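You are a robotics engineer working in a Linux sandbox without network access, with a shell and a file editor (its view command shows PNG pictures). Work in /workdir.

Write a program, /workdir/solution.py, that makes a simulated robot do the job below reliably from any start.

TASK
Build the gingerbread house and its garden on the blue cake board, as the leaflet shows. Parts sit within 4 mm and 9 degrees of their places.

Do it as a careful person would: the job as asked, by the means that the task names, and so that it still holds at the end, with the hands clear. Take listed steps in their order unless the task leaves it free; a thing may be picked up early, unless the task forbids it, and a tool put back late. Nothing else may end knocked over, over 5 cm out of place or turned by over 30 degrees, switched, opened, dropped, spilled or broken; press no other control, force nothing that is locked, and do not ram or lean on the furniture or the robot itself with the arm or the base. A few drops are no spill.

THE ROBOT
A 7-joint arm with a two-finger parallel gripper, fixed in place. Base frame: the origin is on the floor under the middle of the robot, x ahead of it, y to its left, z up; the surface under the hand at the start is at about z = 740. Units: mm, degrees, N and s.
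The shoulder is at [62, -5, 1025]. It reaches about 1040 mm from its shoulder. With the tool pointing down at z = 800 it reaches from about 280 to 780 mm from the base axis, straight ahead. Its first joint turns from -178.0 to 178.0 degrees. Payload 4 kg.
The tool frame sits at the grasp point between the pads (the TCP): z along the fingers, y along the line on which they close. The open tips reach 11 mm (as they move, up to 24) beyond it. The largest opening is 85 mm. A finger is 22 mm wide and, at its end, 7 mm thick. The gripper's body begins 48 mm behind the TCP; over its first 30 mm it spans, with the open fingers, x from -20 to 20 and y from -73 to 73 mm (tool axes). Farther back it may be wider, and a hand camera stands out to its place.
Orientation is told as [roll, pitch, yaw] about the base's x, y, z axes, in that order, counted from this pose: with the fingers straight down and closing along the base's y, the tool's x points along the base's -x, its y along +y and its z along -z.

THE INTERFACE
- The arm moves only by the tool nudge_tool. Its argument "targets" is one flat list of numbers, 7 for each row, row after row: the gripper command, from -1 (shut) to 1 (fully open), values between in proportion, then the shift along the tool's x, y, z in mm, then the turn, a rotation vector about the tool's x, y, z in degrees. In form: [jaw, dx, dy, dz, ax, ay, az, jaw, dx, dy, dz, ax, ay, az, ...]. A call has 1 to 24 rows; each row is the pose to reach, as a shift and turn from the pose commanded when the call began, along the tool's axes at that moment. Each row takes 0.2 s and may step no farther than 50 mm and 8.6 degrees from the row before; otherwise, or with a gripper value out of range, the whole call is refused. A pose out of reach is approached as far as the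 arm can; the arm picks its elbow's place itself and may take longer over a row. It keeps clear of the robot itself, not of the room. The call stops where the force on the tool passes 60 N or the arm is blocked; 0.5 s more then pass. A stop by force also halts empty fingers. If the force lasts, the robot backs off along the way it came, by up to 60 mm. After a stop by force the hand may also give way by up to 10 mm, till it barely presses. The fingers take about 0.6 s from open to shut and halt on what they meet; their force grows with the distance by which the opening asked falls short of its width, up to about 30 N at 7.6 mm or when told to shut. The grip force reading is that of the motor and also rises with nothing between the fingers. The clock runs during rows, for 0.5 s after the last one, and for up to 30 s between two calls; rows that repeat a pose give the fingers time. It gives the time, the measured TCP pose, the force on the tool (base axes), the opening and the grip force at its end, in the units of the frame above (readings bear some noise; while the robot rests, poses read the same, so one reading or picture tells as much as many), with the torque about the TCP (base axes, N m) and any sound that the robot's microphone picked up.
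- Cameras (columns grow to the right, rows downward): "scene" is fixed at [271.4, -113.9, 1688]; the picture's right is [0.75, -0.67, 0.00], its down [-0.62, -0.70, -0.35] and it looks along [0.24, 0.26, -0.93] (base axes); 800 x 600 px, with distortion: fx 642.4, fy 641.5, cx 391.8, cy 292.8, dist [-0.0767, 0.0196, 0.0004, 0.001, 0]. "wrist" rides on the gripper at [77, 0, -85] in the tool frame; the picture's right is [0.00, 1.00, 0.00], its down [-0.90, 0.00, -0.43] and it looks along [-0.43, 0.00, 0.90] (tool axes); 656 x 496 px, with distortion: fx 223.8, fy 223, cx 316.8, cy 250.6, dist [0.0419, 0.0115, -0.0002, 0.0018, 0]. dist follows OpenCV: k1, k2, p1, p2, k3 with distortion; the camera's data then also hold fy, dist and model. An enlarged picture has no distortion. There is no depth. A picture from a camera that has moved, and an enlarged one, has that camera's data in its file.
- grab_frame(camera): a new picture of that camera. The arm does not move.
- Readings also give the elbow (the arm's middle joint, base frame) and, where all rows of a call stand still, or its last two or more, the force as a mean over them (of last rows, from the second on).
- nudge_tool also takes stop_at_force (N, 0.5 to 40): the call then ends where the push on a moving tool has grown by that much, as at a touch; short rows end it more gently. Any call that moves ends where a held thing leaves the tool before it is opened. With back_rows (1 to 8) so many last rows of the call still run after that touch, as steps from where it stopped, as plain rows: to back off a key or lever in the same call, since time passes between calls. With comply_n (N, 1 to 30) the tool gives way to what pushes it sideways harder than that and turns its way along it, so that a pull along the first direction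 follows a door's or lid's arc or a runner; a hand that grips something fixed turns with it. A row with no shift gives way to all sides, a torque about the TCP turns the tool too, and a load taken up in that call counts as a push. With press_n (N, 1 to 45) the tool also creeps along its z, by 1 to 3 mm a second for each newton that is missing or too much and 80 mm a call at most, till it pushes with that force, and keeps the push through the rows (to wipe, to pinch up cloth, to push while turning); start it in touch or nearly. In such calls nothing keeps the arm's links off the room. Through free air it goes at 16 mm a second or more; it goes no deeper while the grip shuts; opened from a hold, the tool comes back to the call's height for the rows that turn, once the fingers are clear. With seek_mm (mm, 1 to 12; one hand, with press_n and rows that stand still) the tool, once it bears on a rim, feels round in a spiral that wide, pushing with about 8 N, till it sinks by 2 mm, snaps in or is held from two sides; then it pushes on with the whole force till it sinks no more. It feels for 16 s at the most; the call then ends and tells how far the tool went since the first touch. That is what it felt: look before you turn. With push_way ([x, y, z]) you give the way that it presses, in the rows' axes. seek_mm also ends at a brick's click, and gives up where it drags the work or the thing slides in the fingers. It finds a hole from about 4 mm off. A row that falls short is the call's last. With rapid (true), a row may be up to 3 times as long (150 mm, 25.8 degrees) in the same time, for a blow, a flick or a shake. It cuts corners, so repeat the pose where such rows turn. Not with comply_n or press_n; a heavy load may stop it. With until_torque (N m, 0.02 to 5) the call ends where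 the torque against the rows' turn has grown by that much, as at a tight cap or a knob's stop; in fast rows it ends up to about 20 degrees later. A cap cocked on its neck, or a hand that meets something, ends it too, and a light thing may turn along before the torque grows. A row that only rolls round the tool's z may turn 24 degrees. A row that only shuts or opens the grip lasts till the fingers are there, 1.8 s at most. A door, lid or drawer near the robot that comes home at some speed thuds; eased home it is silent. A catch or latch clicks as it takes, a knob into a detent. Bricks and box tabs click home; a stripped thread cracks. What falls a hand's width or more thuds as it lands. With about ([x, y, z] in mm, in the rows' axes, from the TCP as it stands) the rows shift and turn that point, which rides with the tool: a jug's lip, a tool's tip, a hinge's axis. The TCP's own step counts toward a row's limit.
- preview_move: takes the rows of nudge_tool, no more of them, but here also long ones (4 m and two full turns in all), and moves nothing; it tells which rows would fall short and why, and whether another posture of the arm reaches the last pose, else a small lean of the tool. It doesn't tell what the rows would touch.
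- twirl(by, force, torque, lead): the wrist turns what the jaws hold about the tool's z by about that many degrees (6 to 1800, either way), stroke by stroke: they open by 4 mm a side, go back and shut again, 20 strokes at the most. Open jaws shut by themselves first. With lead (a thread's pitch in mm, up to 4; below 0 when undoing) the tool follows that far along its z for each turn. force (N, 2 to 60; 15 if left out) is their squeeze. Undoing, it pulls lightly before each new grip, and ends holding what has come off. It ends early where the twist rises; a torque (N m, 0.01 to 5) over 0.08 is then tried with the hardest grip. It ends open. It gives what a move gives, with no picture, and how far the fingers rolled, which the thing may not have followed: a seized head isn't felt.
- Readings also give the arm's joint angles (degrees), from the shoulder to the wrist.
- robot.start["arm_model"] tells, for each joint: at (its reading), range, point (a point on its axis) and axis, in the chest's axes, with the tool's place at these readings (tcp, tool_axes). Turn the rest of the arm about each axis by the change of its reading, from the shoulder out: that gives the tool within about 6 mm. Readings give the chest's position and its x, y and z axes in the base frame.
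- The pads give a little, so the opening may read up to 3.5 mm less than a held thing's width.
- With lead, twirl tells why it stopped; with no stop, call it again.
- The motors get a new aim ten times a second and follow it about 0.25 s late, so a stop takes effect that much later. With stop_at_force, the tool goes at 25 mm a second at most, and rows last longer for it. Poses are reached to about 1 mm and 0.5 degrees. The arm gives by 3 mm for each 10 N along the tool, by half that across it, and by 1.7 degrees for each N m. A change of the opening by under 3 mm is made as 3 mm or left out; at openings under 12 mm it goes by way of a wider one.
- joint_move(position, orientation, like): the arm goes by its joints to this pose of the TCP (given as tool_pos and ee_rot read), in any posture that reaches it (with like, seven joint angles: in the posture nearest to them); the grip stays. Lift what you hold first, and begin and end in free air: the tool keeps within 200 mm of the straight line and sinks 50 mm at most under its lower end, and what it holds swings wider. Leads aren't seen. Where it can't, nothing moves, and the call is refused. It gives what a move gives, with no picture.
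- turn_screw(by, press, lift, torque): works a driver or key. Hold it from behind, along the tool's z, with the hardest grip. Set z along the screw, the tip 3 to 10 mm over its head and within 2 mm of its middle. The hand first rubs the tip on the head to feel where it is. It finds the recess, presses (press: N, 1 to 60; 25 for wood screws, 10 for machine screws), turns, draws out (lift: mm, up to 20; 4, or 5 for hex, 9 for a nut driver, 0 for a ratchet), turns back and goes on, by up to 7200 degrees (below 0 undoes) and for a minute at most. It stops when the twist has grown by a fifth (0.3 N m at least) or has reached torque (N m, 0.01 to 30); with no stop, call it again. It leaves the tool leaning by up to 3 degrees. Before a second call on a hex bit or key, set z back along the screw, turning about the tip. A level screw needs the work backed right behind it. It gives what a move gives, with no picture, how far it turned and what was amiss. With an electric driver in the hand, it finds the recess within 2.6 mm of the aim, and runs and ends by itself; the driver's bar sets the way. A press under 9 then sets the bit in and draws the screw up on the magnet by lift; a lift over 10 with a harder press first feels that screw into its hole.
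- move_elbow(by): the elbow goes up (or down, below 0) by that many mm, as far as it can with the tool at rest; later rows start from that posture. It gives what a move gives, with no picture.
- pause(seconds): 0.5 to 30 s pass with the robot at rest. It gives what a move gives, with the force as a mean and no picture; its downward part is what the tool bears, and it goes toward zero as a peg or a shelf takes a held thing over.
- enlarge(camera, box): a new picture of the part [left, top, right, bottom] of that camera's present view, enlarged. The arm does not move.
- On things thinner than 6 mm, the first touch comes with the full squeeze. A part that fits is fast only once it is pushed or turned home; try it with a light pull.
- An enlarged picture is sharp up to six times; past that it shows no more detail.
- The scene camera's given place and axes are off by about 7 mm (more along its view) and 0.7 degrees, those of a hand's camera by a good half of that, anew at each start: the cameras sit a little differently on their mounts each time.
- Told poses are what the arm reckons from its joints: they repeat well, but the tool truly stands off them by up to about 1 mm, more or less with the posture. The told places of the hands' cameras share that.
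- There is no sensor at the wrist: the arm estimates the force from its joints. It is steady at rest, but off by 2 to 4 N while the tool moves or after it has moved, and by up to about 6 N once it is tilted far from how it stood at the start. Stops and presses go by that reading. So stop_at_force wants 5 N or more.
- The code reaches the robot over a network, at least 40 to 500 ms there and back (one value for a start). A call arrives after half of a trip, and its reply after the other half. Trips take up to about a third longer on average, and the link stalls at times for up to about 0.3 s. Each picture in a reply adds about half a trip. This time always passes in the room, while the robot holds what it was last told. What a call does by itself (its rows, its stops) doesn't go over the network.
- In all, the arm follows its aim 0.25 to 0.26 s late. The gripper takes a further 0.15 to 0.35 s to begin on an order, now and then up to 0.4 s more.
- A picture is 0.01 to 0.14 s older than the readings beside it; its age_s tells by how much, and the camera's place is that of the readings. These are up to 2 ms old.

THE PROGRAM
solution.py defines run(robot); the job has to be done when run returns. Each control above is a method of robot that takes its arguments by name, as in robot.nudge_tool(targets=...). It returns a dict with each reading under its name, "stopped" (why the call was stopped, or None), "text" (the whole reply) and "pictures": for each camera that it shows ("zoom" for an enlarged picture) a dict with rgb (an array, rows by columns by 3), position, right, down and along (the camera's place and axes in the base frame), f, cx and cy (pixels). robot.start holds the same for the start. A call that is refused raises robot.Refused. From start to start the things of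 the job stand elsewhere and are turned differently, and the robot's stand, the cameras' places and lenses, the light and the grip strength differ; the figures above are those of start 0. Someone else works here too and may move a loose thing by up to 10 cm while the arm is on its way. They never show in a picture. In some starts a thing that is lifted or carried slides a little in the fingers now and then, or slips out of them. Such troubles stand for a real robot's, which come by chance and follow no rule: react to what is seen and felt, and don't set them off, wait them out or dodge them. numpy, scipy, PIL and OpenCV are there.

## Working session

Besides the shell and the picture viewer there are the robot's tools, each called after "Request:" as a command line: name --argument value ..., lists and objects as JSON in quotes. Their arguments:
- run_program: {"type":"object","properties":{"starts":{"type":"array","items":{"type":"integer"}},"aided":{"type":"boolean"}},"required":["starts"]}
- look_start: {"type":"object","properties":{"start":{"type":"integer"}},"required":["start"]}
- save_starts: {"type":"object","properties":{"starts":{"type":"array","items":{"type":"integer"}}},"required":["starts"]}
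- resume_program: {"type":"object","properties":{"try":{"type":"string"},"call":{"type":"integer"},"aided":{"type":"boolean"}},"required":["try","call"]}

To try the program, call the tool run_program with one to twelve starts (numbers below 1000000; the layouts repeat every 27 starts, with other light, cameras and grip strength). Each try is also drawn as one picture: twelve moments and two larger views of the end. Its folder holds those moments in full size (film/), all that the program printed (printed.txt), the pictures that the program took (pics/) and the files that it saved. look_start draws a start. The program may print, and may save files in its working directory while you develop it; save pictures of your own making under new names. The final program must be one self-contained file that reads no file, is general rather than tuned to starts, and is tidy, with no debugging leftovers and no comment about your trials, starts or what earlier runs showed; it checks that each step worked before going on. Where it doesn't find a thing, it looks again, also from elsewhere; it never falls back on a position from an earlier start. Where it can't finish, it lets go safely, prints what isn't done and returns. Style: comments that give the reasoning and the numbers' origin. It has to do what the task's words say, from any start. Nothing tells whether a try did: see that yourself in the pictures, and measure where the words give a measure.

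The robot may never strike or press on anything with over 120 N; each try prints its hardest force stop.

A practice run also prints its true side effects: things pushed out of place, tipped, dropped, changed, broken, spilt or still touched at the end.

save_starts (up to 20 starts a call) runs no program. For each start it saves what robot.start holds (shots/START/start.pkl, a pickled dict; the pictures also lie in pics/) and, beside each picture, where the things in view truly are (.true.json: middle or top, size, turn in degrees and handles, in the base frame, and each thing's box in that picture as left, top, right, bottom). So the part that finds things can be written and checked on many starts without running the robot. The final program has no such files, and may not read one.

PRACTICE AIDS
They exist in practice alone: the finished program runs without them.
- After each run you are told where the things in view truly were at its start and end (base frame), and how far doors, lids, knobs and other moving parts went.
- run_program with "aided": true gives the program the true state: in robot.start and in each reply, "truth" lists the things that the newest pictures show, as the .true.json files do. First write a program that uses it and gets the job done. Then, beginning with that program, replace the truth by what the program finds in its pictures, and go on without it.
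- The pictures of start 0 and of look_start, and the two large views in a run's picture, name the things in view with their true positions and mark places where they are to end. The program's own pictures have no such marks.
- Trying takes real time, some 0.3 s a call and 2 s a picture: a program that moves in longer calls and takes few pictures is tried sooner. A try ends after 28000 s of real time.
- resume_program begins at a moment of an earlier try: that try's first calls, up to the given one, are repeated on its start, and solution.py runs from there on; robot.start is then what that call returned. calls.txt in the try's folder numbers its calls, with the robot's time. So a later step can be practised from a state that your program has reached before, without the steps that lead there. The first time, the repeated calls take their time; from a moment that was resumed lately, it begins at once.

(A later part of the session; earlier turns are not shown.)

```bash
cd /workdir && cat src/c_vision.py
```

```text
from b_models import *  # DEV

# ------------------------------------------------------------------ pictures

# Colours as ranges of u = log(red / green) and v = log(green / blue), which
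# hardly change with shade. They hold once the camera's cast is taken out.
COLOURS = {
    "ginger": ((0.38, 0.90), (0.33, 3.0)),
    "green": ((-3.0, -0.20), (0.28, 3.0)),
    "blue": ((-0.50, -0.09), (-0.35, 0.0)),
    "white": ((-0.09, 0.13), (-0.10, 0.22)),
    "wood": ((0.10, 0.37), (0.19, 0.75)),
    "red": ((0.85, 3.0), (-0.60, 0.45)),
    "yellow": ((0.05, 0.45), (0.90, 5.0)),
}
BLUE_CHROMA = np.array([-0.20, -0.125])   # the board under neutral light
WOOD_CHROMA = np.array([0.12, 0.24])      # and the table


def within(value, low, high, soft=0.04):
    return np.clip(np.minimum(value - low, high - value) / (2 * soft) + 0.5, 0, 1)


def sample(image, uv):
    """The image at these pixel places, 0 outside it."""
    flat = uv.reshape(-1, 2).astype(np.float32)
    padded = np.zeros((-(-max(len(flat), 1) // 1024) * 1024, 2), np.float32)
    padded[:len(flat)] = flat
    out = cv2.remap(image, padded.reshape(-1, 1024, 2), None, cv2.INTER_LINEAR)
    return out.reshape(-1, *image.shape[2:])[:len(flat)].reshape(uv.shape[:-1] + image.shape[2:])


def camera_pose(picture):
    T = np.eye(4)
    T[:3, :3] = Rotation.from_matrix(np.c_[picture["right"], picture["down"], picture["along"]]).as_matrix()
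    T[:3, 3] = picture["position"]
    return T


class View:
    """An undistorted picture and the pose it was taken from.

    screens are the (solid, pose) pairs of the robot that may stand in its way;
    wobble is how far (mm) it may be shifted against other views.
    """

    def __init__(self, picture, T, cast=(0, 0), screens=(), wobble=0.3):
        self.rgb, self.f = picture["rgb"], picture["f"]
        self.centre = np.array([picture["cx"], picture["cy"]])
        self.size = np.array(self.rgb.shape[1::-1])
        self.T, self.cast, self.screens, self.wobble = T, cast, list(screens), wobble
        self._cache = {}

    @property
    def eye(self):
        return self.T[:3, 3]

    def project(self, points):
        p = (points - self.eye) @ self.T[:3, :3]
        return self.f * p[..., :2] / p[..., 2:].clip(1) + self.centre

    def ray(self, uv):
        d = (np.asarray(uv) - self.centre) / self.f
        return np.concatenate([d, np.ones_like(d[..., :1])], -1) @ self.T[:3, :3].T

    def on_level(self, uv, z):
        ray = self.ray(uv)
        return self.eye + ray * (z - self.eye[2]) / ray[..., 2:]

    def scale(self, points):
        """Pixels per mm at these points."""
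        return self.f / ((points - self.eye) @ self.T[:3, 2]).clip(1)

    def frames(self, points, margin=3):
        uv = self.project(points)
        return np.all((uv > margin) & (uv < self.size - 1 - margin), -1)

    def sees(self, points, others=()):
        """Which points are in the picture with neither the robot nor others before them."""
        seen = self.frames(points)
        for things, depth in ((self.screens, -1.0), (others, 0.3)):
            for solid, T in things:
                i = np.flatnonzero(seen)
                if len(i):
                    back = inv(T)
                    seen[i] = ~solid.hides(apply(back, points[i]), apply(back, self.eye), depth)
        return seen

    def _kept(self, key, make):
        if key not in self._cache:
            self._cache[key] = make()
        return self._cache[key]

    def smooth(self, blur):
        return self._kept(blur, lambda: cv2.GaussianBlur(self.rgb.astype(np.float32), (0, 0), blur))

    def chroma(self):
        def make():
            log = np.log(self.smooth(1.0) + 6)
            return log[..., :2] - log[..., 1:] - np.float32(self.cast)
        return self._kept("chroma", make)

    def colour(self, name, blur=0):
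        """How much each pixel is of this colour, 0 to 1."""
        def make():
            if blur:
                return cv2.GaussianBlur(self.colour(name), (0, 0), blur)
            (u, v), uv = COLOURS[name], self.chroma()
            share = within(uv[..., 0], *u) * within(uv[..., 1], *v)
            # The black fingers are as colourless as icing.
            return share * within(self.smooth(1.0)[..., 1], 50, 999, 15) if name == "white" else share
        return self._kept((name, blur), make)

    def cover(self, things, colour=None):
        """The pixels covered by these things, or by their shapes of one colour."""
        mask = np.zeros(self.rgb.shape[:2], np.uint8)
        for solid, T in things:
            for shape in solid.shapes:
                if colour in (None, shape.colour):
                    drawn = [self.project(apply(T, facet)).clip(-9000, 9000) for facet in shape.facets()]
                    if shape.half is None:
                        drawn = [cv2.convexHull(np.concatenate(drawn).astype(np.float32))]
                    for polygon in drawn:
                        cv2.fillPoly(mask, [np.round(polygon).astype(np.int32)], 1)
        return mask

    def forget(self):
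        self._cache = {}


# ------------------------------------------------------------------ fitting a solid to pictures

class Edges:
    """The edges of a solid that a view should show, in the solid's frame."""

    def __init__(self, solid, T, view, others):
        eye = apply(inv(T), view.eye)
        found = [(s.colour, *s.contour(eye)) for s in solid.shapes if s.colour in COLOURS]
        colour = np.concatenate([np.full(len(p), c) for c, p, _, _ in found])
        p, m, rim = (np.concatenate(c) for c in list(zip(*found))[1:])
        # Both sides of an edge have to be in sight for it to be measured.
        seen = view.sees(apply(T, p + 0.15 * m), [(solid, T), *others])
        for side in (-0.8, 0.8):
            seen[seen] = view.sees(apply(T, p + side * m)[seen], others)
        self.view, self.colour, self.p, self.m, self.rim = view, colour[seen], p[seen], m[seen], rim[seen]

    def measure(self, T, reach):
        """Scan across each edge and score every place where the picture has one."""
        view, n = self.view, len(self.p)
        p, m = apply(T, self.p), self.m @ T[:3, :3].T
        self.pixel = 1 / view.scale(p)
        step = np.maximum(reach / 9, 0.8 * self.pixel)
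        blur = float(np.clip(2 ** np.round(np.log2(np.median(step / self.pixel) * 0.7)), 0.5, 4))
        taps = np.arange(-13, 14)
        line = p[:, None] + (step[:, None] * taps)[..., None] * m[:, None]
        along = np.cross(m, unit(p - view.eye)) * np.maximum(self.pixel * 1.5, 0.35)[:, None]
        uv = np.stack([view.project(line + k * along[:, None]) for k in (-1, 0, 1)])
        rgb = sample(view.smooth(blur), uv).mean(0)
        inside = np.zeros((n, len(taps)), np.float32)
        for name in set(self.colour):
            i = self.colour == name
            inside[i] = sample(view.colour(name), uv[:, i]).mean(0)
        # A change of hue counts for more than one of brightness, which shadows also give.
        change = rgb[:, 2:] - rgb[:, :-2]
        level = rgb[:, 2:] + rgb[:, :-2] + 30
        relative = 2 * change / level
        contrast = np.abs(relative.mean(2)) + 3 * relative.std(2)
        strength = np.linalg.norm(change, axis=2) + 3 * (relative.std(2) * level.mean(2))
        a, b, c = strength[:, 1:-3], strength[:, 2:-2], strength[:, 3:-1]
        peak = (b >= a) & (b > c) & view.frames(line, 1)[:, 3:-3]
        self.places = step[:, None] * (taps[3:-3] + (0.5 * (a - c) / (a - 2 * b + c - 1e-6)).clip(-0.5, 0.5))
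        before = np.maximum(inside[:, :-6], inside[:, 1:-5])
        after = np.minimum(inside[:, 6:], inside[:, 5:-1])
        fitting = np.where(self.rim[:, None], (0.05 + before) * (1 - 0.65 * after), 0.4 * before * after)
        self.scores = peak * fitting * np.clip((contrast[:, 2:-2] - 0.03) / 0.15, 0, 1)

    def match(self, moved, spread):
        """For edges moved so far since the scan: the gap to the likeliest place, and its score."""
        gaps = self.places - moved[:, None]
        spread = np.maximum(spread, self.pixel)[:, None]
        best = np.argmax(self.scores / (1 + (gaps / spread) ** 2) ** 2, 1)
        rows = np.arange(len(best))
        return gaps[rows, best], self.scores[rows, best]


class Fit:
    """A pose found in pictures. quality is the share of the silhouette that lies on
    edges of the right colour, count the number of edge points looked at, doubt the
    standard error along each axis, and mount the correction of the camera's pose."""

    def __init__(self, T, quality=0.0, count=0, doubt=None, mount=None):
        self.T, self.quality, self.count, self.doubt, self.mount = T, quality, count, doubt, mount


def levers(T, p, m):
    """How a small shift and turn in the frame T move the points p along m."""
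    p, m = apply(inv(T), p), m @ T[:3, :3]
    return np.c_[m, np.radians(np.cross(p, m))]


def fit(solid, T, views, freedom, others=(), reach=4.0, pivot=None, mount=None):
    """Move a solid from T until its edges lie on those in the views.

    freedom gives how far it may be expected to shift and turn along the axes of
    pivot (by default its own). With mount, the same for the camera on its mount,
    which is then solved for as well. The scans narrow from reach to 0.8 mm.
    """
    grip = np.eye(4) if pivot is None else inv(T) @ pivot
    first = T @ grip
    spreads = [freedom, np.full(6, 1e-4) if mount is None else mount]
    spreads += [np.full(3, v.wobble if len(views) > 1 else 1e-4) for v in views]
    stiffness = 1 / np.concatenate(spreads).astype(float) ** 2
    state = np.zeros(len(stiffness))
    reaches = [reach * 0.55 ** k for k in range(8) if reach * 0.55 ** k > 1.0] + [0.8, 0.8]
    edges = []
    for k, span in enumerate(reaches):
        # A camera that is off by a pose sees what a true one would of a solid moved the other way.
        seen = [v.T @ inv(shifted(twist(state[6:12]), state[12 + 3 * i:15 + 3 * i])) @ inv(v.T) @ T
                for i, v in enumerate(views)]
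        if k in (0, len(reaches) - 3):
            edges = [Edges(solid, S, v, [(o, S @ inv(T) @ P) for o, P in others]) for S, v in zip(seen, views)]
        used = []
        for i, (e, S) in enumerate(zip(edges, seen)):
            if len(e.p) > 3:
                e.measure(S, span)
                p, m = apply(S, e.p), e.m @ S[:3, :3].T
                J = np.zeros((len(p), len(state)))
                J[:, :6], J[:, 6:12] = levers(S @ grip, p, m), -levers(e.view.T, p, m)
                J[:, 12 + 3 * i:15 + 3 * i] = J[:, 6:9]
                used.append((e, J))
        if not used:
            return Fit(T)
        step = np.zeros(len(state))
        for spread in span * np.array([0.8, 0.55, 0.4, 0.3]):
            H, g = np.diag(stiffness), -stiffness * state
            for e, J in used:
                gap, score = e.match(J @ step, spread)
                # Neighbouring points share their errors, hence the floor of 0.4 mm.
                noise = 0.4 ** 2 + (1.5 * e.pixel) ** 2 + (0.5 * spread) ** 2
                w = score / noise / (1 + (gap / np.maximum(spread, e.pixel)) ** 2) ** 2
                H, g = H + (J.T * w) @ J, g + (J.T * w) @ (gap + J @ step)
            step = np.linalg.solve(H, g)
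        T = T @ grip @ twist(step[:6]) @ inv(grip)
        state = state + step
        state[:6] = untwist(inv(first) @ T @ grip)
    hits = []
    for e, J in used:
        gap, score = e.match(J @ step, 0.3)
        hits.append(((np.abs(gap) < np.maximum(0.5, 1.2 * e.pixel)) & (score > 0.12))[e.rim])
    hits = np.concatenate(hits)
    return Fit(T, hits.mean() if len(hits) else 0.0, len(hits), np.sqrt(np.diag(np.linalg.inv(H))[:6]),
               twist(state[6:12]))


# ------------------------------------------------------------------ searching pictures for a solid

class Pattern:
    """Fields of colour seen from above, to be searched for like a solid. Each is given by its
    colour and two opposite corners, between which it rises along y; all count the same."""

    def __init__(self, *fields):
        self.colours = np.array([colour for colour, _, _ in fields])
        self.corners = np.array([corners for _, *corners in fields], float)
        self.middle, self.radius = self.corners.mean((0, 1)), np.abs(self.corners).max()

    def patches(self, count):
        field = np.arange(count) % len(self.colours)
        first, second = self.corners[field].transpose(1, 0, 2)
        shares = np.random.default_rng(0).random((count, 2))[:, [0, 1, 1]]
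        return first + shares * (second - first), np.tile(Z, (count, 1)), self.colours[field]


class Clues:
    """Where some views show each colour, apart from what known things account for."""

    def __init__(self, views, known=()):
        self.views, self.known, self.maps = views, known, {}

    def map(self, view, colour, blur):
        """+1 where the view has the colour, -1 where it hasn't and 0 where that tells
        nothing, smoothed over blur mm at the height of the work."""
        key = (id(view), colour, blur)
        if key not in self.maps:
            scale = view.f / max(60, view.eye[2] - TABLE_TOP - 30)
            if blur:
                self.maps[key] = cv2.GaussianBlur(self.map(view, colour, 0), (0, 0), blur * scale)
            else:
                taken = view.cover(self.known, colour) | view.cover(view.screens)
                taken = cv2.dilate(taken, np.ones((int(2 * scale) * 2 + 1,) * 2, np.uint8))
                self.maps[key] = (2 * view.colour(colour) - 1) * (1 - taken)
        return self.maps[key]

    def spots(self, colour, points, blur, count):
        """Those of the points at which the views agree best on this colour."""
        votes = np.array([sample(self.map(v, colour, blur), v.project(points)) for v in self.views])
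        total = votes.sum(0) / np.sqrt(np.abs(votes).sum(0) + 1)
        best = np.argsort(-total)[:count]
        return points[best[total[best] > 0]]

    def likeness(self, solid, poses, blur, count=160):
        """For each pose, how well the solid's colours would cover those of the views.
        Each patch counts by the area that it turns to the camera."""
        points, normals, colours = solid.patches(count)
        total = np.zeros(len(poses))
        for first in range(0, len(poses), 4000):
            T = poses[first:first + 4000]
            for view in self.views:
                C = (inv(view.T) @ T).astype(np.float32)
                p = points.astype(np.float32) @ np.swapaxes(C[:, :3, :3], 1, 2) + C[:, None, :3, 3]
                uv = view.f * p[..., :2] / p[..., 2:].clip(1) + view.centre.astype(np.float32)
                way = -np.einsum("nji,nj->ni", C[:, :3, :3], unit(C[:, :3, 3]))
                facing = (way @ normals.T).clip(0)
                for colour in set(colours):
                    i = colours == colour
                    shown = sample(self.map(view, colour, blur), uv[:, i])
                    total[first:first + 4000] += np.sum(shown * facing[:, i], 1)
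        return total / len(points)

    def hunt(self, solid, poses, spread, keep=5, count=160):
        """The likeliest few poses of a solid, climbing from the best of those given.

        spread tells how far the given ones lie apart: shifts along, and turns
        about, the base's axes. Steps and smoothing shrink together.
        """
        if not len(poses):
            return []
        blur = max(1.0, 0.6 * spread[0])
        poses = distinct(solid, poses, self.likeness(solid, poses, blur, count), 4 * keep)
        random = np.random.default_rng(0)
        for share in (0.7, 0.5, 0.5, 0.3, 0.3, 0.15, 0.15):
            steps = random.normal(size=(len(poses), 40, 6)) * np.array(spread) * share
            steps[:, 0] = 0
            tries = np.repeat(poses[:, None], 40, 1)
            middles = apply(poses, [solid.middle])
            R = Rotation.from_rotvec(steps[..., 3:].reshape(-1, 3), degrees=True).as_matrix().reshape(-1, 40, 3, 3)
            tries[..., :3, :3] = R @ tries[..., :3, :3]
            tries[..., :3, 3] = middles + steps[..., :3] - tries[..., :3, :3] @ solid.middle
            scores = self.likeness(solid, tries.reshape(-1, 4, 4), max(1.0, blur * share), 3 * count).reshape(-1, 40)
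            poses = tries[np.arange(len(poses)), scores.argmax(1)]
        return list(distinct(solid, poses, scores.max(1), keep))


def distinct(solid, poses, scores, count):
    """The best poses, without those that nearly repeat a better one."""
    poses = poses[np.argsort(-scores)[:3000]]
    marks = apply(poses, [solid.middle, solid.middle + solid.radius * Z, solid.middle + solid.radius * X])
    chosen, free = [], np.ones(len(poses), bool)
    while free.any() and len(chosen) < count:
        chosen.append(free.argmax())
        free &= np.linalg.norm(marks - marks[chosen[-1]], axis=2).max(1) > 0.4 * solid.radius
    return poses[chosen]


def grid(centre, reach, step, levels):
    """Points step apart within reach of a centre, at each of the given heights."""
    xy = np.mgrid[-reach:reach:step, -reach:reach:step].reshape(2, -1).T
    xy = xy[np.linalg.norm(xy, axis=1) < reach] + centre[:2]
    return np.concatenate([np.c_[xy, np.full(len(xy), z)] for z in levels])


def spun(anchor, places, turn, stances=(np.eye(4),)):
    """All the poses with a solid's point anchor at one of the places: in each of the
    stances and at headings turn degrees apart."""
    turns = np.array([pose(z=yaw) @ S @ pose(-np.array(anchor)) for S in stances for yaw in np.arange(0, 360, turn)])
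    poses = np.repeat(turns[None], len(places), 0)
    poses[..., :3, 3] += np.reshape(places, (-1, 1, 3))
    return poses.reshape(-1, 4, 4)
```

```bash
cd /workdir && cat src/d_arm.py src/e_parts.py
```

```text
from c_vision import *  # DEV

# ------------------------------------------------------------------ the arm

DOWN = pose(y=180)     # the tool's axes when its told orientation is zero


class Setback(Exception):
    """A step didn't go as planned; the job can go on after another look."""


class Chain:
    """The arm's kinematics, from the model that the robot gives at the start."""

    def __init__(self, start):
        model = start["arm_model"]
        chest = np.eye(4)
        chest[:3, :3], chest[:3, 3] = np.transpose(start["chest axes"]), start["chest position"]
        self.at = np.radians(model["at"])
        # Some room is kept to each limit, as the robot picks its elbow's place itself.
        self.low, self.high = (np.radians(model["range"]) + np.radians([8, -8])).T
        self.axes, self.points = unit(np.array(model["axis"]) @ chest[:3, :3].T), apply(chest, model["point"])
        self.tool = np.eye(4)
        self.tool[:3, :3] = Rotation.from_matrix(chest[:3, :3] @ np.transpose(model["tool_axes"])).as_matrix()
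        self.tool[:3, 3] = apply(chest, model["tcp"])
        self.shoulder = np.r_[self.points[0, :2], self.points[1, 2]]
        self.crossers = np.array([np.cross(np.eye(3), axis) for axis in self.axes])

    def forward(self, q):
        """For rows of joint angles: the tool's poses, and each joint's axis and a point on it."""
        R, t = np.tile(np.eye(3), (len(q), 1, 1)), np.zeros((len(q), 3))
        axes, points = np.empty((2, len(q), 7, 3))
        for j, K in enumerate(self.crossers):
            axes[:, j], points[:, j] = R @ self.axes[j], R @ self.points[j] + t
            turn = (q[:, j] - self.at[j])[:, None, None]
            R = R @ (np.eye(3) + np.sin(turn) * K + (1 - np.cos(turn)) * (K @ K))
            t = points[:, j] - R @ self.points[j]
        T = np.tile(np.eye(4), (len(q), 1, 1))
        T[:, :3, :3], T[:, :3, 3] = R @ self.tool[:3, :3], R @ self.tool[:3, 3] + t
        return T, axes, points

    def stretch(self, T):
        """How far beyond its comfortable range each pose takes the wrist: within 715 mm
        of the shoulder (the straight arm has 735) and 260 mm clear of the robot's axis."""
        wrist = T[..., :3, 3] - WRIST_LENGTH * T[..., :3, 2]
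        return np.maximum(np.linalg.norm(wrist - self.shoulder, axis=-1) - 715,
                          260 - np.linalg.norm(wrist[..., :2], axis=-1))

    def solve(self, T, roll=150):
        """Joint angles with the elbow up for each pose, and whether they reach it with
        the last joint within roll degrees of its middle."""
        T = np.reshape(T, (-1, 4, 4))
        wrist = T[:, :3, 3] - WRIST_LENGTH * T[:, :3, 2] - self.shoulder
        q = np.tile(np.radians([0, 35, 0, 75, 0, 70, 0]), (len(T), 1))
        q[:, 0] = np.arctan2(wrist[:, 1], wrist[:, 0])
        for k in range(30):
            F, axes, points = self.forward(q)
            if k == 0:
                D = np.swapaxes(F[:, :3, :3], 1, 2) @ T[:, :3, :3]
                q[:, 6] = -np.arctan2(D[:, 1, 0] - D[:, 0, 1], D[:, 0, 0] + D[:, 1, 1])
                continue
            # 300 mm of shift weigh as much as a radian of turn.
            turn = Rotation.from_matrix(T[:, :3, :3] @ np.swapaxes(F[:, :3, :3], 1, 2)).as_rotvec()
            error = np.c_[(T[:, :3, 3] - F[:, :3, 3]) / 300, turn][..., None]
            J = np.concatenate([np.cross(axes, F[:, None, :3, 3] - points) / 300, axes], 2)
            drift = np.zeros((len(T), 7, 1))
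            drift[:, 2, 0] = -0.3 * q[:, 2] * (k < 22)
            Jt = np.swapaxes(J, 1, 2)
            step = (drift + J @ np.linalg.solve(Jt @ J + 1e-3 * np.eye(6), error - Jt @ drift))[..., 0]
            q += step * np.minimum(1, 0.4 / np.abs(step).max(1, keepdims=True).clip(1e-9))
            q[:, :6] = q[:, :6].clip(self.low[:6], self.high[:6])
            q[:, 6] = (q[:, 6] + np.pi) % (2 * np.pi) - np.pi
        reached = np.linalg.norm(error[..., 0], axis=1) * 300 < 1
        return q, reached & (np.abs(q[:, 6]) < np.radians(roll)) & (self.stretch(T) < 0)


class Arm:
    """The robot's controls, and what it last told of itself."""

    def __init__(self, robot):
        self.robot, self.chain = robot, Chain(robot.start)
        self.note(robot.start)
        self.asked = min(85.0, self.opening)
        self.lens = robot.start["pictures"]["wrist"]
        self.told_camera = inv(self.T) @ camera_pose(self.lens)
        self.mount, self.cast = np.eye(4), np.zeros(2)

    @property
    def camera(self):
        """The hand camera's true pose in the tool frame."""
        return self.told_camera @ self.mount

    def note(self, reply):
        roll, pitch, yaw = reply["ee_rot"]
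        self.T = pose(reply["tool_pos"], roll, pitch, yaw) @ DOWN
        self.q = np.radians(reply["joint angles"])
        self.opening, self.squeeze = reply["opening"], reply["grasp_force"]
        self.stopped = reply.get("stopped")
        log("   arm", reply)  # DEV

    def send(self, poses, **options):
        """Rows count from the commanded pose. Taking them from the measured one instead
        also makes up for the steady error between the two."""
        rows = [[2 * self.asked / 85 - 1, *untwist(inv(self.T) @ T)] for T in poses]
        self.note(self.robot.nudge_tool(targets=np.ravel(rows).tolist(), **options))

    def follow(self, path, stride=40, **options):
        """Go through the poses in straight lines, at most stride mm and 7.5 degrees a row."""
        poses = [self.T]
        for B in path:
            A = poses[-1]
            distance, turn = apart(A, B)
            rows = int(max(distance / stride, turn / 7.5)) + 1
            poses += [between(A, B, (k + 1) / rows) for k in range(rows)]
        # The first and last steps are halved, so as not to jolt what is held.
        poses[0] = between(poses[0], poses[1], 0.5)
        poses[-1:] = [between(poses[-2], poses[-1], 0.7), poses[-1], poses[-1]]
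        for batch in np.array_split(poses, -(-len(poses) // 24)):
            self.send(batch, **options)
            if self.stopped:
                raise Setback(f"the arm was stopped: {self.stopped}")
            distance, turn = apart(self.T, batch[-1])
            if distance > 8 or turn > 1.5:
                raise Setback("the arm fell short of its aim")

    def settle(self, T):
        """Take out what is left of the error, as far as a few small moves can."""
        for _ in range(3):
            distance, turn = apart(self.T, T)
            if distance < 0.2 and turn < 0.12:
                return
            self.follow([T], 10)

    def unwind(self, T):
        """If the arm is wound far from its plain posture, go to T by the joints to end in
        that posture. For free air only. If that is refused, the arm works as it is."""
        plain = self.chain.solve([self.T, T])[0]
        if np.degrees(np.abs(self.q - plain[0])[:6].max()) > 45:
            angles = Rotation.from_matrix((T @ DOWN)[:3, :3]).as_euler("xyz", degrees=True)
            with contextlib.suppress(self.robot.Refused):
                self.note(self.robot.joint_move(position=T[:3, 3].tolist(), orientation=angles.tolist(),
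                                                like=np.degrees(plain[1]).tolist()))

    def jaw(self, opening):
        self.asked = float(np.clip(opening, 0, 85))
        self.send([self.T])

    def pinch(self, width):
        """Close on a thing of this width with about 3 N; False if it isn't what was expected.

        Gingerbread snaps under the 20 N that come once the opening asked is a millimetre
        under its width, so the ask creeps down in steps. Changes of under 3 mm aren't
        made as asked, so the fingers open again between steps.
        """
        for short in (0.1, 0.45, 0.6, 0.7, 0.8, 0.9):
            self.jaw(width - short)
            log("pinch", width, short, self.opening, self.squeeze)  # DEV
            if self.opening > width + 0.5 and self.squeeze > 1.5:
                return False
            if self.squeeze > (2.5 if short < 0.85 else 1.0) and short > 0.2:
                return True
            self.jaw(width + 6)
        return False

    def look(self, points, margin):
        """An enlarged hand picture of the part of the view that holds these points."""
        lens = self.lens
        p = apply(inv(self.T @ self.camera), points)
        p = p[:, :2] / p[:, 2:].clip(20)
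        p *= 1 + lens["dist"][0] * np.sum(p ** 2, 1, keepdims=True).clip(0, 3)
        uv = p * lens["f"] + (lens["cx"], lens["cy"])
        size = np.array(lens["rgb"].shape[1::-1])
        low, high = (uv.min(0) - margin).clip(0, size), (uv.max(0) + margin).clip(0, size)
        half = size / 2 * np.clip(((high - low) / size).max(), 1 / 5, 1)
        middle = ((low + high) / 2).clip(half, size - half)
        box = np.r_[middle - half, middle + half].round().astype(int)
        picture = self.robot.enlarge(camera="wrist", box=box.tolist())["pictures"]["zoom"]
        view = View(picture, camera_pose(picture) @ self.mount, self.cast)
        record(view, picture, self)  # DEV
        return view
from d_arm import *  # DEV

# ------------------------------------------------------------------ the parts and the ways to hold them

class Grip:
    """The tool's pose in a part's frame, the width between the pads, and how much to avoid it."""

    def __init__(self, T, width, cost, bite):
        self.T, self.width, self.cost = T, width, cost
        self.wide = min(85, round(width + 11))            # the opening on the way in and out
        self.pivot = pose((0, 0, tip(width) - bite))      # the middle of the contact, in the tool frame


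def grips(point, closing, width, tilts, bites, offsets=(0,), cost=0.0, way=-Z):
    """Grips on a point, closing along an axis. The tool comes along way, tilted about that
    axis; its tips reach bite past the point, with the pads shifted sideways by offset."""
    found = []
    for y, tilt, bite, offset in itertools.product((closing, -closing), tilts, bites, offsets):
        T = np.eye(4)
        z = Rotation.from_rotvec(y * tilt, degrees=True).apply(way)
        T[:3, :3] = np.c_[np.cross(y, z), y, z]
        T[:3, 3] = point + (bite - tip(width)) * z + offset * T[:3, 0]
        found.append(Grip(T, width, cost + (tilt / 60) ** 2 + 0.3 * (bites[0] - bite) + 0.1 * abs(offset), bite))
    return found


def level_axes(step):
    return [pose(z=yaw)[:3, 0] for yaw in range(0, 180, step)]


def either_way(*tilts):
    return sorted({*tilts, *(-t for t in tilts)})


class Kind:
    """What like parts share.

    stances are the ways it can rest on a level surface (poses over that surface),
    flips the turns that leave it looking the same, stages the heights over its place
    at which it is looked at on the way down, and play how far it may turn in the
    fingers about the tool's x, y and z.
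    """

    def __init__(self, solid, ways_to_hold, stances, stages, play, turn=180):
        self.solid, self.grips, self.stances, self.stages, self.play = solid, ways_to_hold, stances, stages, play
        self.colour = solid.shapes[0].colour
        self.flips = [pose(z=yaw) for yaw in range(0, 360, turn)]
        self.round = turn < 90

    def plain(self, T):
        """The same pose, but for a round part turned about its stick till its y is level."""
        return T @ pose(z=np.degrees(np.arctan2(T[2, 1], T[2, 0]))) if self.round else T

    def error(self, T, goal):
        """The distance and the turn from a pose to a goal, whichever way round the part is."""
        distance = np.linalg.norm(apply(T, self.solid.middle) - apply(goal, self.solid.middle))
        if self.round:
            return distance, angle(T[:3, 2], goal[:3, 2])
        return distance, min(apart(T, goal @ flip)[1] for flip in self.flips)


def plate_kind(solid, height, bites, stages):
    """A plate is held by its faces at this height. The first stage clears the rails
    (9.5 mm high) or the parts between which it goes down."""
    held = grips(height * Z, Y, THICK, either_way(0, 15, 30, 45), bites)
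    stances = [np.eye(4), pose((0, 0, THICK / 2), x=90)]
    return Kind(solid, held, stances, stages, (0.3, 3, 0.3))


def lollipop_kind(colour):
    upright = [g for axis in level_axes(15) for g in grips(0 * Z, axis, 22, either_way(0, 20), [8])]
    lying = grips(0 * Z, Y, 22, either_way(30, 40, 50, 60, 80, 100), [8, 5], [0, -5, 5])
    # Lying, it rests on its head and on the end of its stick.
    stances = [pose((0, 0, 11), y=90 - np.degrees(np.arcsin(9 / STICK)))]
    return Kind(lollipop(colour), upright + lying, stances, [22], (3, 4, 3), turn=15)


def chimney_kind():
    tilts = either_way(0, 20, 35, 45, 55, 70, 90, 135, 180)
    held = grips(23 * Z, Y, 22, tilts, [8, 5], [0, -5, 5]) + grips(23 * Z, X, 32, tilts, [8, 5], [0, -5, 5], cost=0.5)
    stances = [np.eye(4), pose((0, 0, 11), x=90), pose((0, 0, 16), y=90), pose((0, 0, 36.5), x=180)]
    return Kind(CHIMNEY, held, stances, [16], (0.5, 3, 0.5))


def roof_kind():
    held = [g for axis in level_axes(30) for g in grips(17 * Z, axis, 18, either_way(0, 15, 30), [7.5, 5.5, 3.5])]
    return Kind(ROOF, held, [np.eye(4)], [14], (1, 3, 3))


class Thing:
    """A solid with its pose, once found, and the thing that it rests on and moves with."""

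    def __init__(self, name, solid):
        self.name, self.solid, self.T, self.base = name, solid, None, None


class Part(Thing):
    """goal is its place on the board; it comes packed at rest on its holder. guides are
    the parts that it has to fit, and follows tells along which of the board's axes."""

    def __init__(self, name, kind, goal, holder, rest):
        super().__init__(name, kind.solid)
        self.kind, self.goal, self.holder, self.rest = kind, goal, holder, rest
        self.guides, self.follows = [], None


def kit(slotted, flat):
    """The parts in the leaflet's order."""
    side, fence, roof = plate_kind(SIDE, 52, [11, 8], [80]), plate_kind(FENCE, 22, [8, 6], [16]), roof_kind()
    # A roof lies on the slopes with its lower edge 1.2 mm short of the gables' hooks.
    eave = pose((GABLE[5][0], 0, GABLE[5][1]), y=PITCH) @ pose((-34.6 - 1.2, 0, 0))
    # The chimney's notch sits where the roofs' upper faces would meet.
    ridge = GABLE[6][1] + THICK / np.cos(np.radians(PITCH)) - 12.3
    head = pose((0, 0, STICK))
    parts = [
        Part("window gable", plate_kind(WINDOW, 89, [12, 9], [16]), BACK, slotted, SLOTS[5]),
        Part("door gable", plate_kind(DOOR, 89, [12, 9], [16]), FRONT, slotted, SLOTS[6]),
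        Part("left side piece", side, WALLS[0], slotted, SLOTS[0]),
        Part("right side piece", side, WALLS[1], slotted, SLOTS[1]),
        Part("left roof", roof, HOUSE @ pose(z=180) @ eave, flat, ROOF_RESTS[0]),
        Part("right roof", roof, HOUSE @ eave, flat, ROOF_RESTS[1]),
        Part("chimney", chimney_kind(), HOUSE @ pose((0, 0, ridge)), flat, pose((135, 0, 0), z=90)),
        Part("forked tree half", plate_kind(FORKED, 53, [11, 8], [16]), TREE, slotted, SLOTS[3]),
        # The pads must stay above the forked half's prongs, which reach 66 mm.
        Part("pointed tree half", plate_kind(POINTED, 75, [6.5, 4], [74, 41]), TREE @ pose(z=90), slotted, SLOTS[4]),
        Part("red lollipop", lollipop_kind("red"), SOCKETS[0] @ head, flat, STICK_RESTS[0] @ head),
        Part("yellow lollipop", lollipop_kind("yellow"), SOCKETS[1] @ head, flat, STICK_RESTS[1] @ head),
        Part("figure", plate_kind(FIGURE, 54, [11, 8], [16]), FIGURE_SLOT, slotted, SLOTS[2]),
        Part("left fence", fence, FENCE_SLOTS[0], flat, FENCE_RESTS[0]),
        Part("right fence", fence, FENCE_SLOTS[1], flat, FENCE_RESTS[1]),
    ]
    gables, sides, top, (forked, pointed) = parts[:2], parts[2:4], parts[4:7], parts[7:9]
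    for group, guides, follows in ((sides, gables, Y), (top, gables, X), ([pointed], [forked], X + Y)):
        for part in group:
            part.guides, part.follows = guides, follows
    return parts
```

```bash
cd /workdir && cat src/f_bench.py src/g_finder.py
```

```text
from e_parts import *  # DEV

# ------------------------------------------------------------------ the bench and getting about on it

CLUTTER = 800.0    # the cloths and boxes around the work reach about 60 mm above the table
MARGIN = 12.0      # kept to everything on the way from place to place


class Relief:
    """The height of whatever is within MARGIN of each spot around the robot."""

    CELL, REACH = 4.0, 1200.0

    def __init__(self, things):
        heights = np.full((int(2 * self.REACH / self.CELL),) * 2, CLUTTER, np.float32)
        for solid, T in things:
            points = apply(T, solid.skin(3 if solid.radius < 200 else 10)[0])
            np.maximum.at(heights, self.cells(points), points[:, 2])
        size = 2 * int(MARGIN / self.CELL) + 1
        self.heights = cv2.dilate(heights, cv2.getStructuringElement(cv2.MORPH_ELLIPSE, (size, size)))

    def cells(self, points):
        k = ((points[..., :2] + self.REACH) / self.CELL).astype(int).clip(0, int(2 * self.REACH / self.CELL) - 1)
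        return k[..., 0], k[..., 1]

    def lift(self, poses, points):
        """How far each pose has to go up for its points to clear everything."""
        p = apply(poses, points)
        return (self.heights[self.cells(p)] + MARGIN - p[..., 2]).max(-1)


def arch(needs):
    """The lowest heights, one for each need, that meet them all without a dip between."""
    heights = np.array(needs, float)
    for i, j in itertools.combinations(range(len(needs)), 2):
        heights[i:j + 1] = np.maximum(heights[i:j + 1], np.linspace(needs[i], needs[j], j - i + 1))
    return heights


class Bench:
    """Where everything is, and the ways for the hand between it."""

    def __init__(self, arm):
        self.arm = arm
        self.board, self.leaflet = Thing("board", BOARD), Thing("leaflet", LEAFLET_ROOM)
        self.slotted, self.flat = Thing("slotted holder", SLOTTED), Thing("flat holder", FLAT)
        self.parts = kit(self.slotted, self.flat)
        self.things = [self.board, self.slotted, self.flat, self.leaflet, *self.parts]
        # The part in the fingers, the grip on it and its pose in the tool frame.
        self.held, self.grip, self.in_hand = None, None, None

    def around(self, *leaving):
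        """The (solid, pose) pairs of the things that have been found, without these."""
        return [(t.solid, t.T) for t in self.things if t.T is not None and t not in (self.held, *leaving)]

    def screens(self, T):
        """What of the hand and its load would stand before the camera with the tool at T."""
        hand = [(fingers(round(max(self.arm.opening, 1))), T)]
        return hand + [(self.held.solid, T @ self.in_hand)] if self.held else hand

    def look(self, points, margin=10):
        view = self.arm.look(points, margin)
        view.screens = self.screens(view.T @ inv(self.arm.camera))
        return view

    def move(self, thing, T):
        """Note a thing's new pose, and take along what rests on it."""
        for part in self.parts:
            if part.base is thing and part.T is not None:
                part.T = T @ inv(thing.T) @ part.T
        thing.T = T

    def relief(self):
        return Relief(self.around())

    def moving_points(self, opening=None):
        """The surface of the hand and of what it holds, in the tool frame."""
        points = hand_points(round(self.arm.asked if opening is None else opening))
        return np.r_[points, apply(self.in_hand, self.held.solid.skin(5)[0])] if self.held else points

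    def route(self, B):
        """Poses that lead up from here, over everything and down to B, or None.

        The tool turns as the joints would take it, which keeps the last joint within
        its range. The way bows toward the robot where that saves a climb.
        """
        A, chain, points, relief = self.arm.T, self.arm.chain, self.moving_points(), self.relief()
        q = np.r_[[self.arm.q], chain.solve(B)[0]]
        steps = int(max(np.linalg.norm(B[:2, 3] - A[:2, 3]) / 17, np.degrees(np.abs(q[1] - q[0]).max()) / 3.5)) + 1
        share = np.linspace(0, 1, 2 * (steps // 2) + 3)[:, None]
        level = chain.forward(q[0] + share * (q[1] - q[0]))[0]
        level[0], level[-1] = A, B
        line = A[:3, 3] + share * (B[:3, 3] - A[:3, 3])
        ways = []
        for bow in (0, 50, 100):
            poses = level.copy()
            poses[:, :3, 3] = line - unit(line * [1, 1, 0]) * bow * np.sin(np.pi * share)
            poses[:, 2, 3] = arch(line[:, 2] + relief.lift(poses, points).clip(0))
            ways.append((poses[:, 2, 3].max() + bow / 2, poses[::2]))
        for _, poses in sorted(ways, key=lambda way: way[0]):
            if chain.solve(poses, roll=180)[1].all():
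                # A repeated pose keeps the lagging arm from cutting a corner.
                rise = [poses[0]] * 2 if poses[0, 2, 3] > A[2, 3] + 1 else []
                fall = [poses[-1]] * 2 if poses[-1, 2, 3] > B[2, 3] + 1 else []
                return [*rise, *poses[1:-1], *fall, B]
        return None

    def travel(self, T):
        path = self.route(T)
        if path is None:
            raise Setback("there is no clear way there")
        self.arm.follow(path, 45)

    def viewpoints(self, target, distance):
        """Clear, reachable tool poses that have the target this far from the camera, in the
        part of the picture that the fingers leave free."""
        poses = []
        for yaw, pitch, aside, up in itertools.product(range(0, 360, 20), (-20, 0, 20), (-25, 0, 25), (10, 25)):
            T = pose(z=yaw) @ DOWN @ pose(y=pitch)
            C = T @ self.arm.camera
            poses.append(shifted(T, target - apply(C @ pose(x=up, y=aside), distance * Z)))
        poses = np.array(poses)
        poses = poses[self.relief().lift(poses, self.moving_points()) < 0]
        q, reached = self.arm.chain.solve(poses) if len(poses) else (np.zeros((0, 7)), [])
        return poses[reached], q[reached]

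    def tour(self, points, count, leaving=(), earlier=(), turning=False):
        """Look at these points from so many sides, each one well apart from those before.
        With turning, the tool's headings are well apart too."""
        centre = (points.min(0) + points.max(0)) / 2
        distance = max(165.0, 1.3 * np.linalg.norm(points - centre, axis=1).max())
        options = [self.viewpoints(centre, distance + more) for more in (0, 70)]
        poses, q = (np.concatenate(c) for c in zip(*options))
        cameras = poses @ self.arm.camera
        ways = cameras[:, :3, 3] - centre
        own = np.linalg.norm(ways, axis=1) / 100 + ((angle(ways, Z) - 27) / 15) ** 2
        probes = points[np.random.default_rng(0).permutation(len(points))[:40]]
        others, views = self.around(*leaving), []
        for _ in range(count):
            cost = own + 0.5 * np.abs(q - self.arm.q).max(1)
            for view in [*earlier, *views]:
                cost += ((45 - angle(ways, view.eye - centre)).clip(0) / 15) ** 2
                cost += turning * ((75 - angle(cameras[:, :3, 0], view.T[:3, 0])).clip(0) / 15) ** 2
            best = np.argsort(cost)[:25]
            for i in best:
                view = View(self.arm.lens, cameras[i], screens=self.screens(poses[i]))
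                cost[i] += 8 * (1 - view.sees(probes, others).mean())
            for i in best[np.argsort(cost[best])][:8]:
                path = self.route(poses[i])
                if path:
                    self.arm.follow(path, 45)
                    views.append(self.look(points))
                    break
        if not views:
            raise Setback("there is no place to look from")
        return views
from f_bench import *  # DEV

# ------------------------------------------------------------------ finding things

GOOD = 0.55        # a right pose has over this share of its outline on the pictures' edges
ON_TABLE = (8, 8, 0.3, 0.03, 0.03, 3)     # the freedom of a slab that lies on the table

SLAB = Solid(BOARD.shapes[:1])
# For the first search: the board's top in a rim of table, and the foot of the leaflet on the table.
RIMMED_BOARD = Pattern(*[("blue", (-130, -117, 0), (130, 117, 0))] * 4,
                       *[("wood", (s * 132, -130, -13), (s * 145, 130, -13)) for s in (-1, 1)],
                       *[("wood", (-130, s * 120, -13), (130, s * 133, -13)) for s in (-1, 1)])
LEAFLET_FOOT = Pattern(*[("white", (s * 208, 1, 2), (s * x, 9, 18)) for s in (-1, 1) for x in (0, 170)],
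                       *[("wood", (s * 210, -20, 0), (0, -2, 0)) for s in (-1, 1)],
                       *[("wood", (s * 214, -5, 0), (s * 245, 9, 18)) for s in (-1, 1)])


def bounds(solid, T, more=0.0):
    """The corners of a box around a solid."""
    return apply(T, list(itertools.product(*zip(solid.low - more, solid.high + more))))


def levelled(T, z):
    return pose((*T[:2, 3], z), z=heading(T))


def surface(solid, T):
    return apply(T, solid.patches(200)[0])


def best_fit(solid, starts, views, freedom, others=(), reach=5.0):
    """The best of the fits from each of some poses."""
    fits = [fit(solid, T, views, freedom, others, reach, T @ pose(solid.middle)) for T in starts]
    return max(fits, key=lambda f: f.quality * f.count / (f.count + 20), default=Fit(None))


def blue_patch(picture):
    """Where a picture shows a light blue patch as large as the board, or None."""
    view = View(picture, camera_pose(picture))
    cells = np.mgrid[-1000:1000:10, -1000:1000:10].transpose(1, 2, 0)
    uv = view.project(np.dstack([cells, np.full(cells.shape[:2], BOARD_TOP)]))
    # The floor and the clothes have blue in them too, but are darker than the picture's average.
    light = view.smooth(1.0)[..., 2] > np.median(view.rgb)
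    blue = sample(view.colour("blue") * light, uv)
    share = cv2.blur(blue, (19, 19)) - 0.7 * cv2.blur(blue, (45, 45))
    best = np.unravel_index(share.argmax(), share.shape)
    return np.r_[cells[best], TABLE_TOP] if share[best] > 0.2 else None


class Finder:
    """Finds the things on the bench and keeps the bench's account of them up to date."""

    def __init__(self, bench):
        self.bench, self.arm = bench, bench.arm

    def overview(self, spot):
        """Three wide pictures around a spot, from well above the leaflet's top."""
        reach = np.clip(np.hypot(*spot[:2]) - 120, 390, 520)
        bearing = np.degrees(np.arctan2(spot[1], spot[0]))
        first = -np.sign(np.degrees(self.arm.q[0]) - bearing) or 1
        views = []
        for turn in (-22, 0, 22):
            T = pose(z=bearing + first * turn) @ pose((reach, 0, TABLE_TOP + 360), z=180) @ DOWN @ pose(y=20)
            if self.arm.T[2, 3] < T[2, 3] - 10:
                self.arm.follow([shifted(self.arm.T, Z * (T[2, 3] - self.arm.T[2, 3]))])
            self.arm.unwind(T)
            self.bench.travel(T)
            views.append(self.bench.look(apply(T @ self.arm.camera, [(-78, -100, 100), (78, 15, 100)]), 0))
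        return views

    def spots_to_try(self):
        """Where the board may be: by the first pictures, by the scene camera once the arm
        has moved, and at last all around the front of the robot."""
        for picture in self.arm.robot.start["pictures"].values():
            yield blue_patch(picture)
        for bearing in (0, 70, -70):
            yield apply(pose(z=bearing), 550 * X)
            yield blue_patch(self.arm.robot.grab_frame(camera="scene")["pictures"]["scene"])

    def find_board(self, views, centre, reach):
        """The board's outline is the same turned by a half, and nearly so by a quarter;
        the icing rails tell which way round it lies."""
        clues = Clues(views)
        places = clues.spots("blue", grid(centre, reach, 15, [BOARD_TOP]), 50, 120)
        slabs = clues.hunt(RIMMED_BOARD, spun(0 * Z, places, 10), (10, 10, 0, 0, 0, 5), keep=1, count=400)
        starts = [T @ pose(z=turn) for T in slabs for turn in (0, 90, 180, 270)]
        found = best_fit(BOARD, starts, views, ON_TABLE, reach=10)
        log("board", found)  # DEV
        if found.quality > 0.4:
            self.bench.move(self.bench.board, levelled(found.T, BOARD_TOP))
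        return found.quality > 0.4

    def packed(self, holder):
        """The parts that stay put on a holder, as one solid in the holder's frame."""
        parts = [p for p in self.bench.parts if p.holder is holder and p.solid.radius > 36]
        return joined([(p.solid, p.rest) for p in parts])

    def survey(self):
        """Find everything, and learn how the hand camera sits on its mount."""
        bench, arm = self.bench, self.arm
        arm.jaw(85)
        for spot in self.spots_to_try():
            if spot is not None:
                views = self.overview(spot)
                for view in views:
                    view.wobble = 2.0       # the camera's mount isn't known yet
                # The table fills most of these pictures.
                self.balance(views, np.concatenate([v.chroma()[::8, ::8].reshape(-1, 2) for v in views]), WOOD_CHROMA)
                if self.find_board(views, spot, 350):
                    break
        else:
            raise Setback("the board isn't to be seen")
        top = apply(bench.board.T, grid(0 * Z, 110, 8, [0]))
        self.balance(views, np.concatenate([sample(v.chroma(), v.project(top[v.sees(top)])) for v in views]), BLUE_CHROMA)
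        self.find_leaflet(views)
        for holder in (bench.slotted, bench.flat):
            self.find_holder(holder, views)
        show("overview", views, bench.around(bench.leaflet) + [(LEAFLET, bench.leaflet.T)])  # DEV
        self.views = self.calibrate(views)
        self.find_leaflet(views)
        for holder in (bench.slotted, bench.flat):
            found = fit(self.packed(holder), holder.T, views, ON_TABLE, reach=8)
            log(holder.name, found)  # DEV
            bench.move(holder, found.T)
        missing = [part for part in bench.parts if not self.confirm(part, views)]
        for part in missing:
            part.T = None
        for part in missing:
            self.search(part, self.views, bench.board.T[:3, 3], 450)
        show("survey", self.views, bench.around(bench.leaflet))  # DEV

    def find_leaflet(self, views):
        """It stands behind the board and faces the robot."""
        centre, clues = self.bench.board.T[:3, 3], Clues(views)
        poses = spun(0 * Z, grid(centre, 380, 12, [TABLE_TOP]), 6)
        back = poses[:, :3, 1]
        poses = poses[(angle(back, poses[:, :3, 3] - centre) < 30) & (angle(back, centre * [1, 1, 0]) < 60)]
        self.bench.leaflet.T = clues.hunt(LEAFLET_FOOT, poses, (8, 8, 0, 0, 0, 3), keep=1, count=240)[0]

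    def find_holder(self, holder, views):
        """The trees mark the slotted holder, and a roof's knob the flat one."""
        bench, level = self.bench, TABLE_TOP + HOLDER_THICK
        colour, anchor = ("green", (0, 0, 25)) if holder is bench.slotted else ("red", (-35, 0, 18))
        clues = Clues(views, bench.around())
        places = clues.spots(colour, grid(bench.board.T[:3, 3], 450, 8, [level + anchor[2]]), 3, 2000)
        starts = clues.hunt(self.packed(holder), spun(anchor, places, 6), (8, 8, 0, 0, 0, 3), keep=3, count=300)
        found = best_fit(self.packed(holder), starts, views, ON_TABLE, reach=7)
        log(holder.name, found)  # DEV
        if found.quality < 0.3:
            raise Setback(f"the {holder.name} isn't to be seen")
        holder.T = levelled(found.T, level)
        for part in bench.parts:
            if part.holder is holder:
                part.T, part.base = holder.T @ part.rest, holder

    def balance(self, views, shades, known):
        """Take the camera's colour cast from the shades of a surface of known colour."""
        self.arm.cast = np.clip(self.arm.cast + np.median(shades, 0) - known, -0.25, 0.25)
        for view in views:
            view.cast = self.arm.cast
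            view.forget()

    def calibrate(self, distant):
        """Solve for the board's pose and the camera's mount together, from four sides and
        from afar. The told mount is off by about 4 mm and 0.4 degrees. The rails are too
        much alike to be matched from that far off, so the bare slab comes first."""
        bench, arm = self.bench, self.arm
        views = bench.tour(surface(BOARD, bench.board.T), 4, [bench.board], turning=True) + distant
        for view in distant:
            view.wobble = 0.6
        for solid, reach in ((SLAB, 20), (SLAB, 6), (BOARD, 3), (BOARD, 1.5)):
            found = fit(solid, levelled(bench.board.T, BOARD_TOP), views, ON_TABLE, reach=reach, mount=(4, 4, 6, 0.5, 0.5, 0.5))
            log("calibrated", found, untwist(found.mount))  # DEV
            bench.board.T, arm.mount = found.T, arm.mount @ found.mount
            for view in views:
                view.T = view.T @ found.mount
        if found.quality < GOOD:
            raise Setback("the board moved while it was being measured")
        return views

    def confirm(self, part, views):
        """Refine the pose of a part that should be resting where it was last known."""
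        freedom = (2, 2, 1, 3, 3, 3) if part.kind.round else (2, 2, 0.7, 0.7, 0.7, 1.5)
        found = best_fit(part.solid, [part.T], views, freedom, self.bench.around(part, self.bench.leaflet), reach=4)
        log("confirm", part.name, found)  # DEV
        if found.quality > GOOD and found.count > 15:
            part.T = found.T
        return part.T is found.T

    def check_board(self, view, place):
        """Refine the board's pose around a place on it."""
        bench = self.bench
        found = fit(BOARD, bench.board.T, [view], (2, 2, 0.2, 0.03, 0.03, 0.5), bench.around(bench.board, bench.leaflet),
                    reach=3, pivot=pose(place[:3, 3]))
        log("board", found)  # DEV
        if found.quality > GOOD:
            bench.move(bench.board, levelled(found.T, BOARD_TOP))
        return found.quality > GOOD

    def check_hold(self, view):
        """Measure how the held part sits in the fingers."""
        bench, part = self.bench, self.bench.held
        tool = view.T @ inv(self.arm.camera)
        bare = copy.copy(view)
        bare.screens = view.screens[:1]
        found = fit(part.solid, tool @ bench.in_hand, [bare], (1.5, 0.5, 1.5, *part.kind.play),
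                    bench.around(bench.leaflet), reach=4, pivot=tool @ bench.grip.pivot)
        log("hold", "q%.2f n%d" % (found.quality, found.count), untwist(inv(tool @ bench.grip.pivot) @ found.T @ bench.grip.T @ bench.grip.pivot), found.doubt)  # DEV
        if found.quality > GOOD:
            bench.in_hand = inv(tool) @ found.T
        return found.quality > GOOD

    def search(self, part, views, centre, reach):
        """Look through the views for a part that may be lying anywhere within reach."""
        bench, kind = self.bench, part.kind
        others = bench.around(part, bench.leaflet)
        clues = Clues(views, others)
        places = clues.spots(kind.colour, grid(centre, reach, 5, TABLE_TOP + np.arange(5, 80, 6)), 4, 400)
        if kind.round:
            # First the head, then the way its stick points.
            heads = clues.hunt(Solid(part.solid.shapes[:1]), spun(0 * Z, places, 360), (4, 4, 4, 0, 0, 0), keep=2)
            stances = [pose(y=lean) for lean in range(0, 140, 6)]
            starts = [T for H in heads for T in clues.hunt(part.solid, spun(0 * Z, [H[:3, 3]], 6, stances), (1, 1, 1, 3, 3, 3), keep=2)]
        else:
            starts = clues.hunt(part.solid, spun(part.solid.middle, places, 20, kind.stances), (4, 4, 4, 6, 6, 10), keep=6)
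        found = best_fit(part.solid, starts, views, (4, 4, 4, 8, 8, 8), others, reach=4)
        log("search", part.name, found)  # DEV
        if found.quality > GOOD:
            part.T, part.base = kind.plain(found.T), None
        return part.T is not None
```

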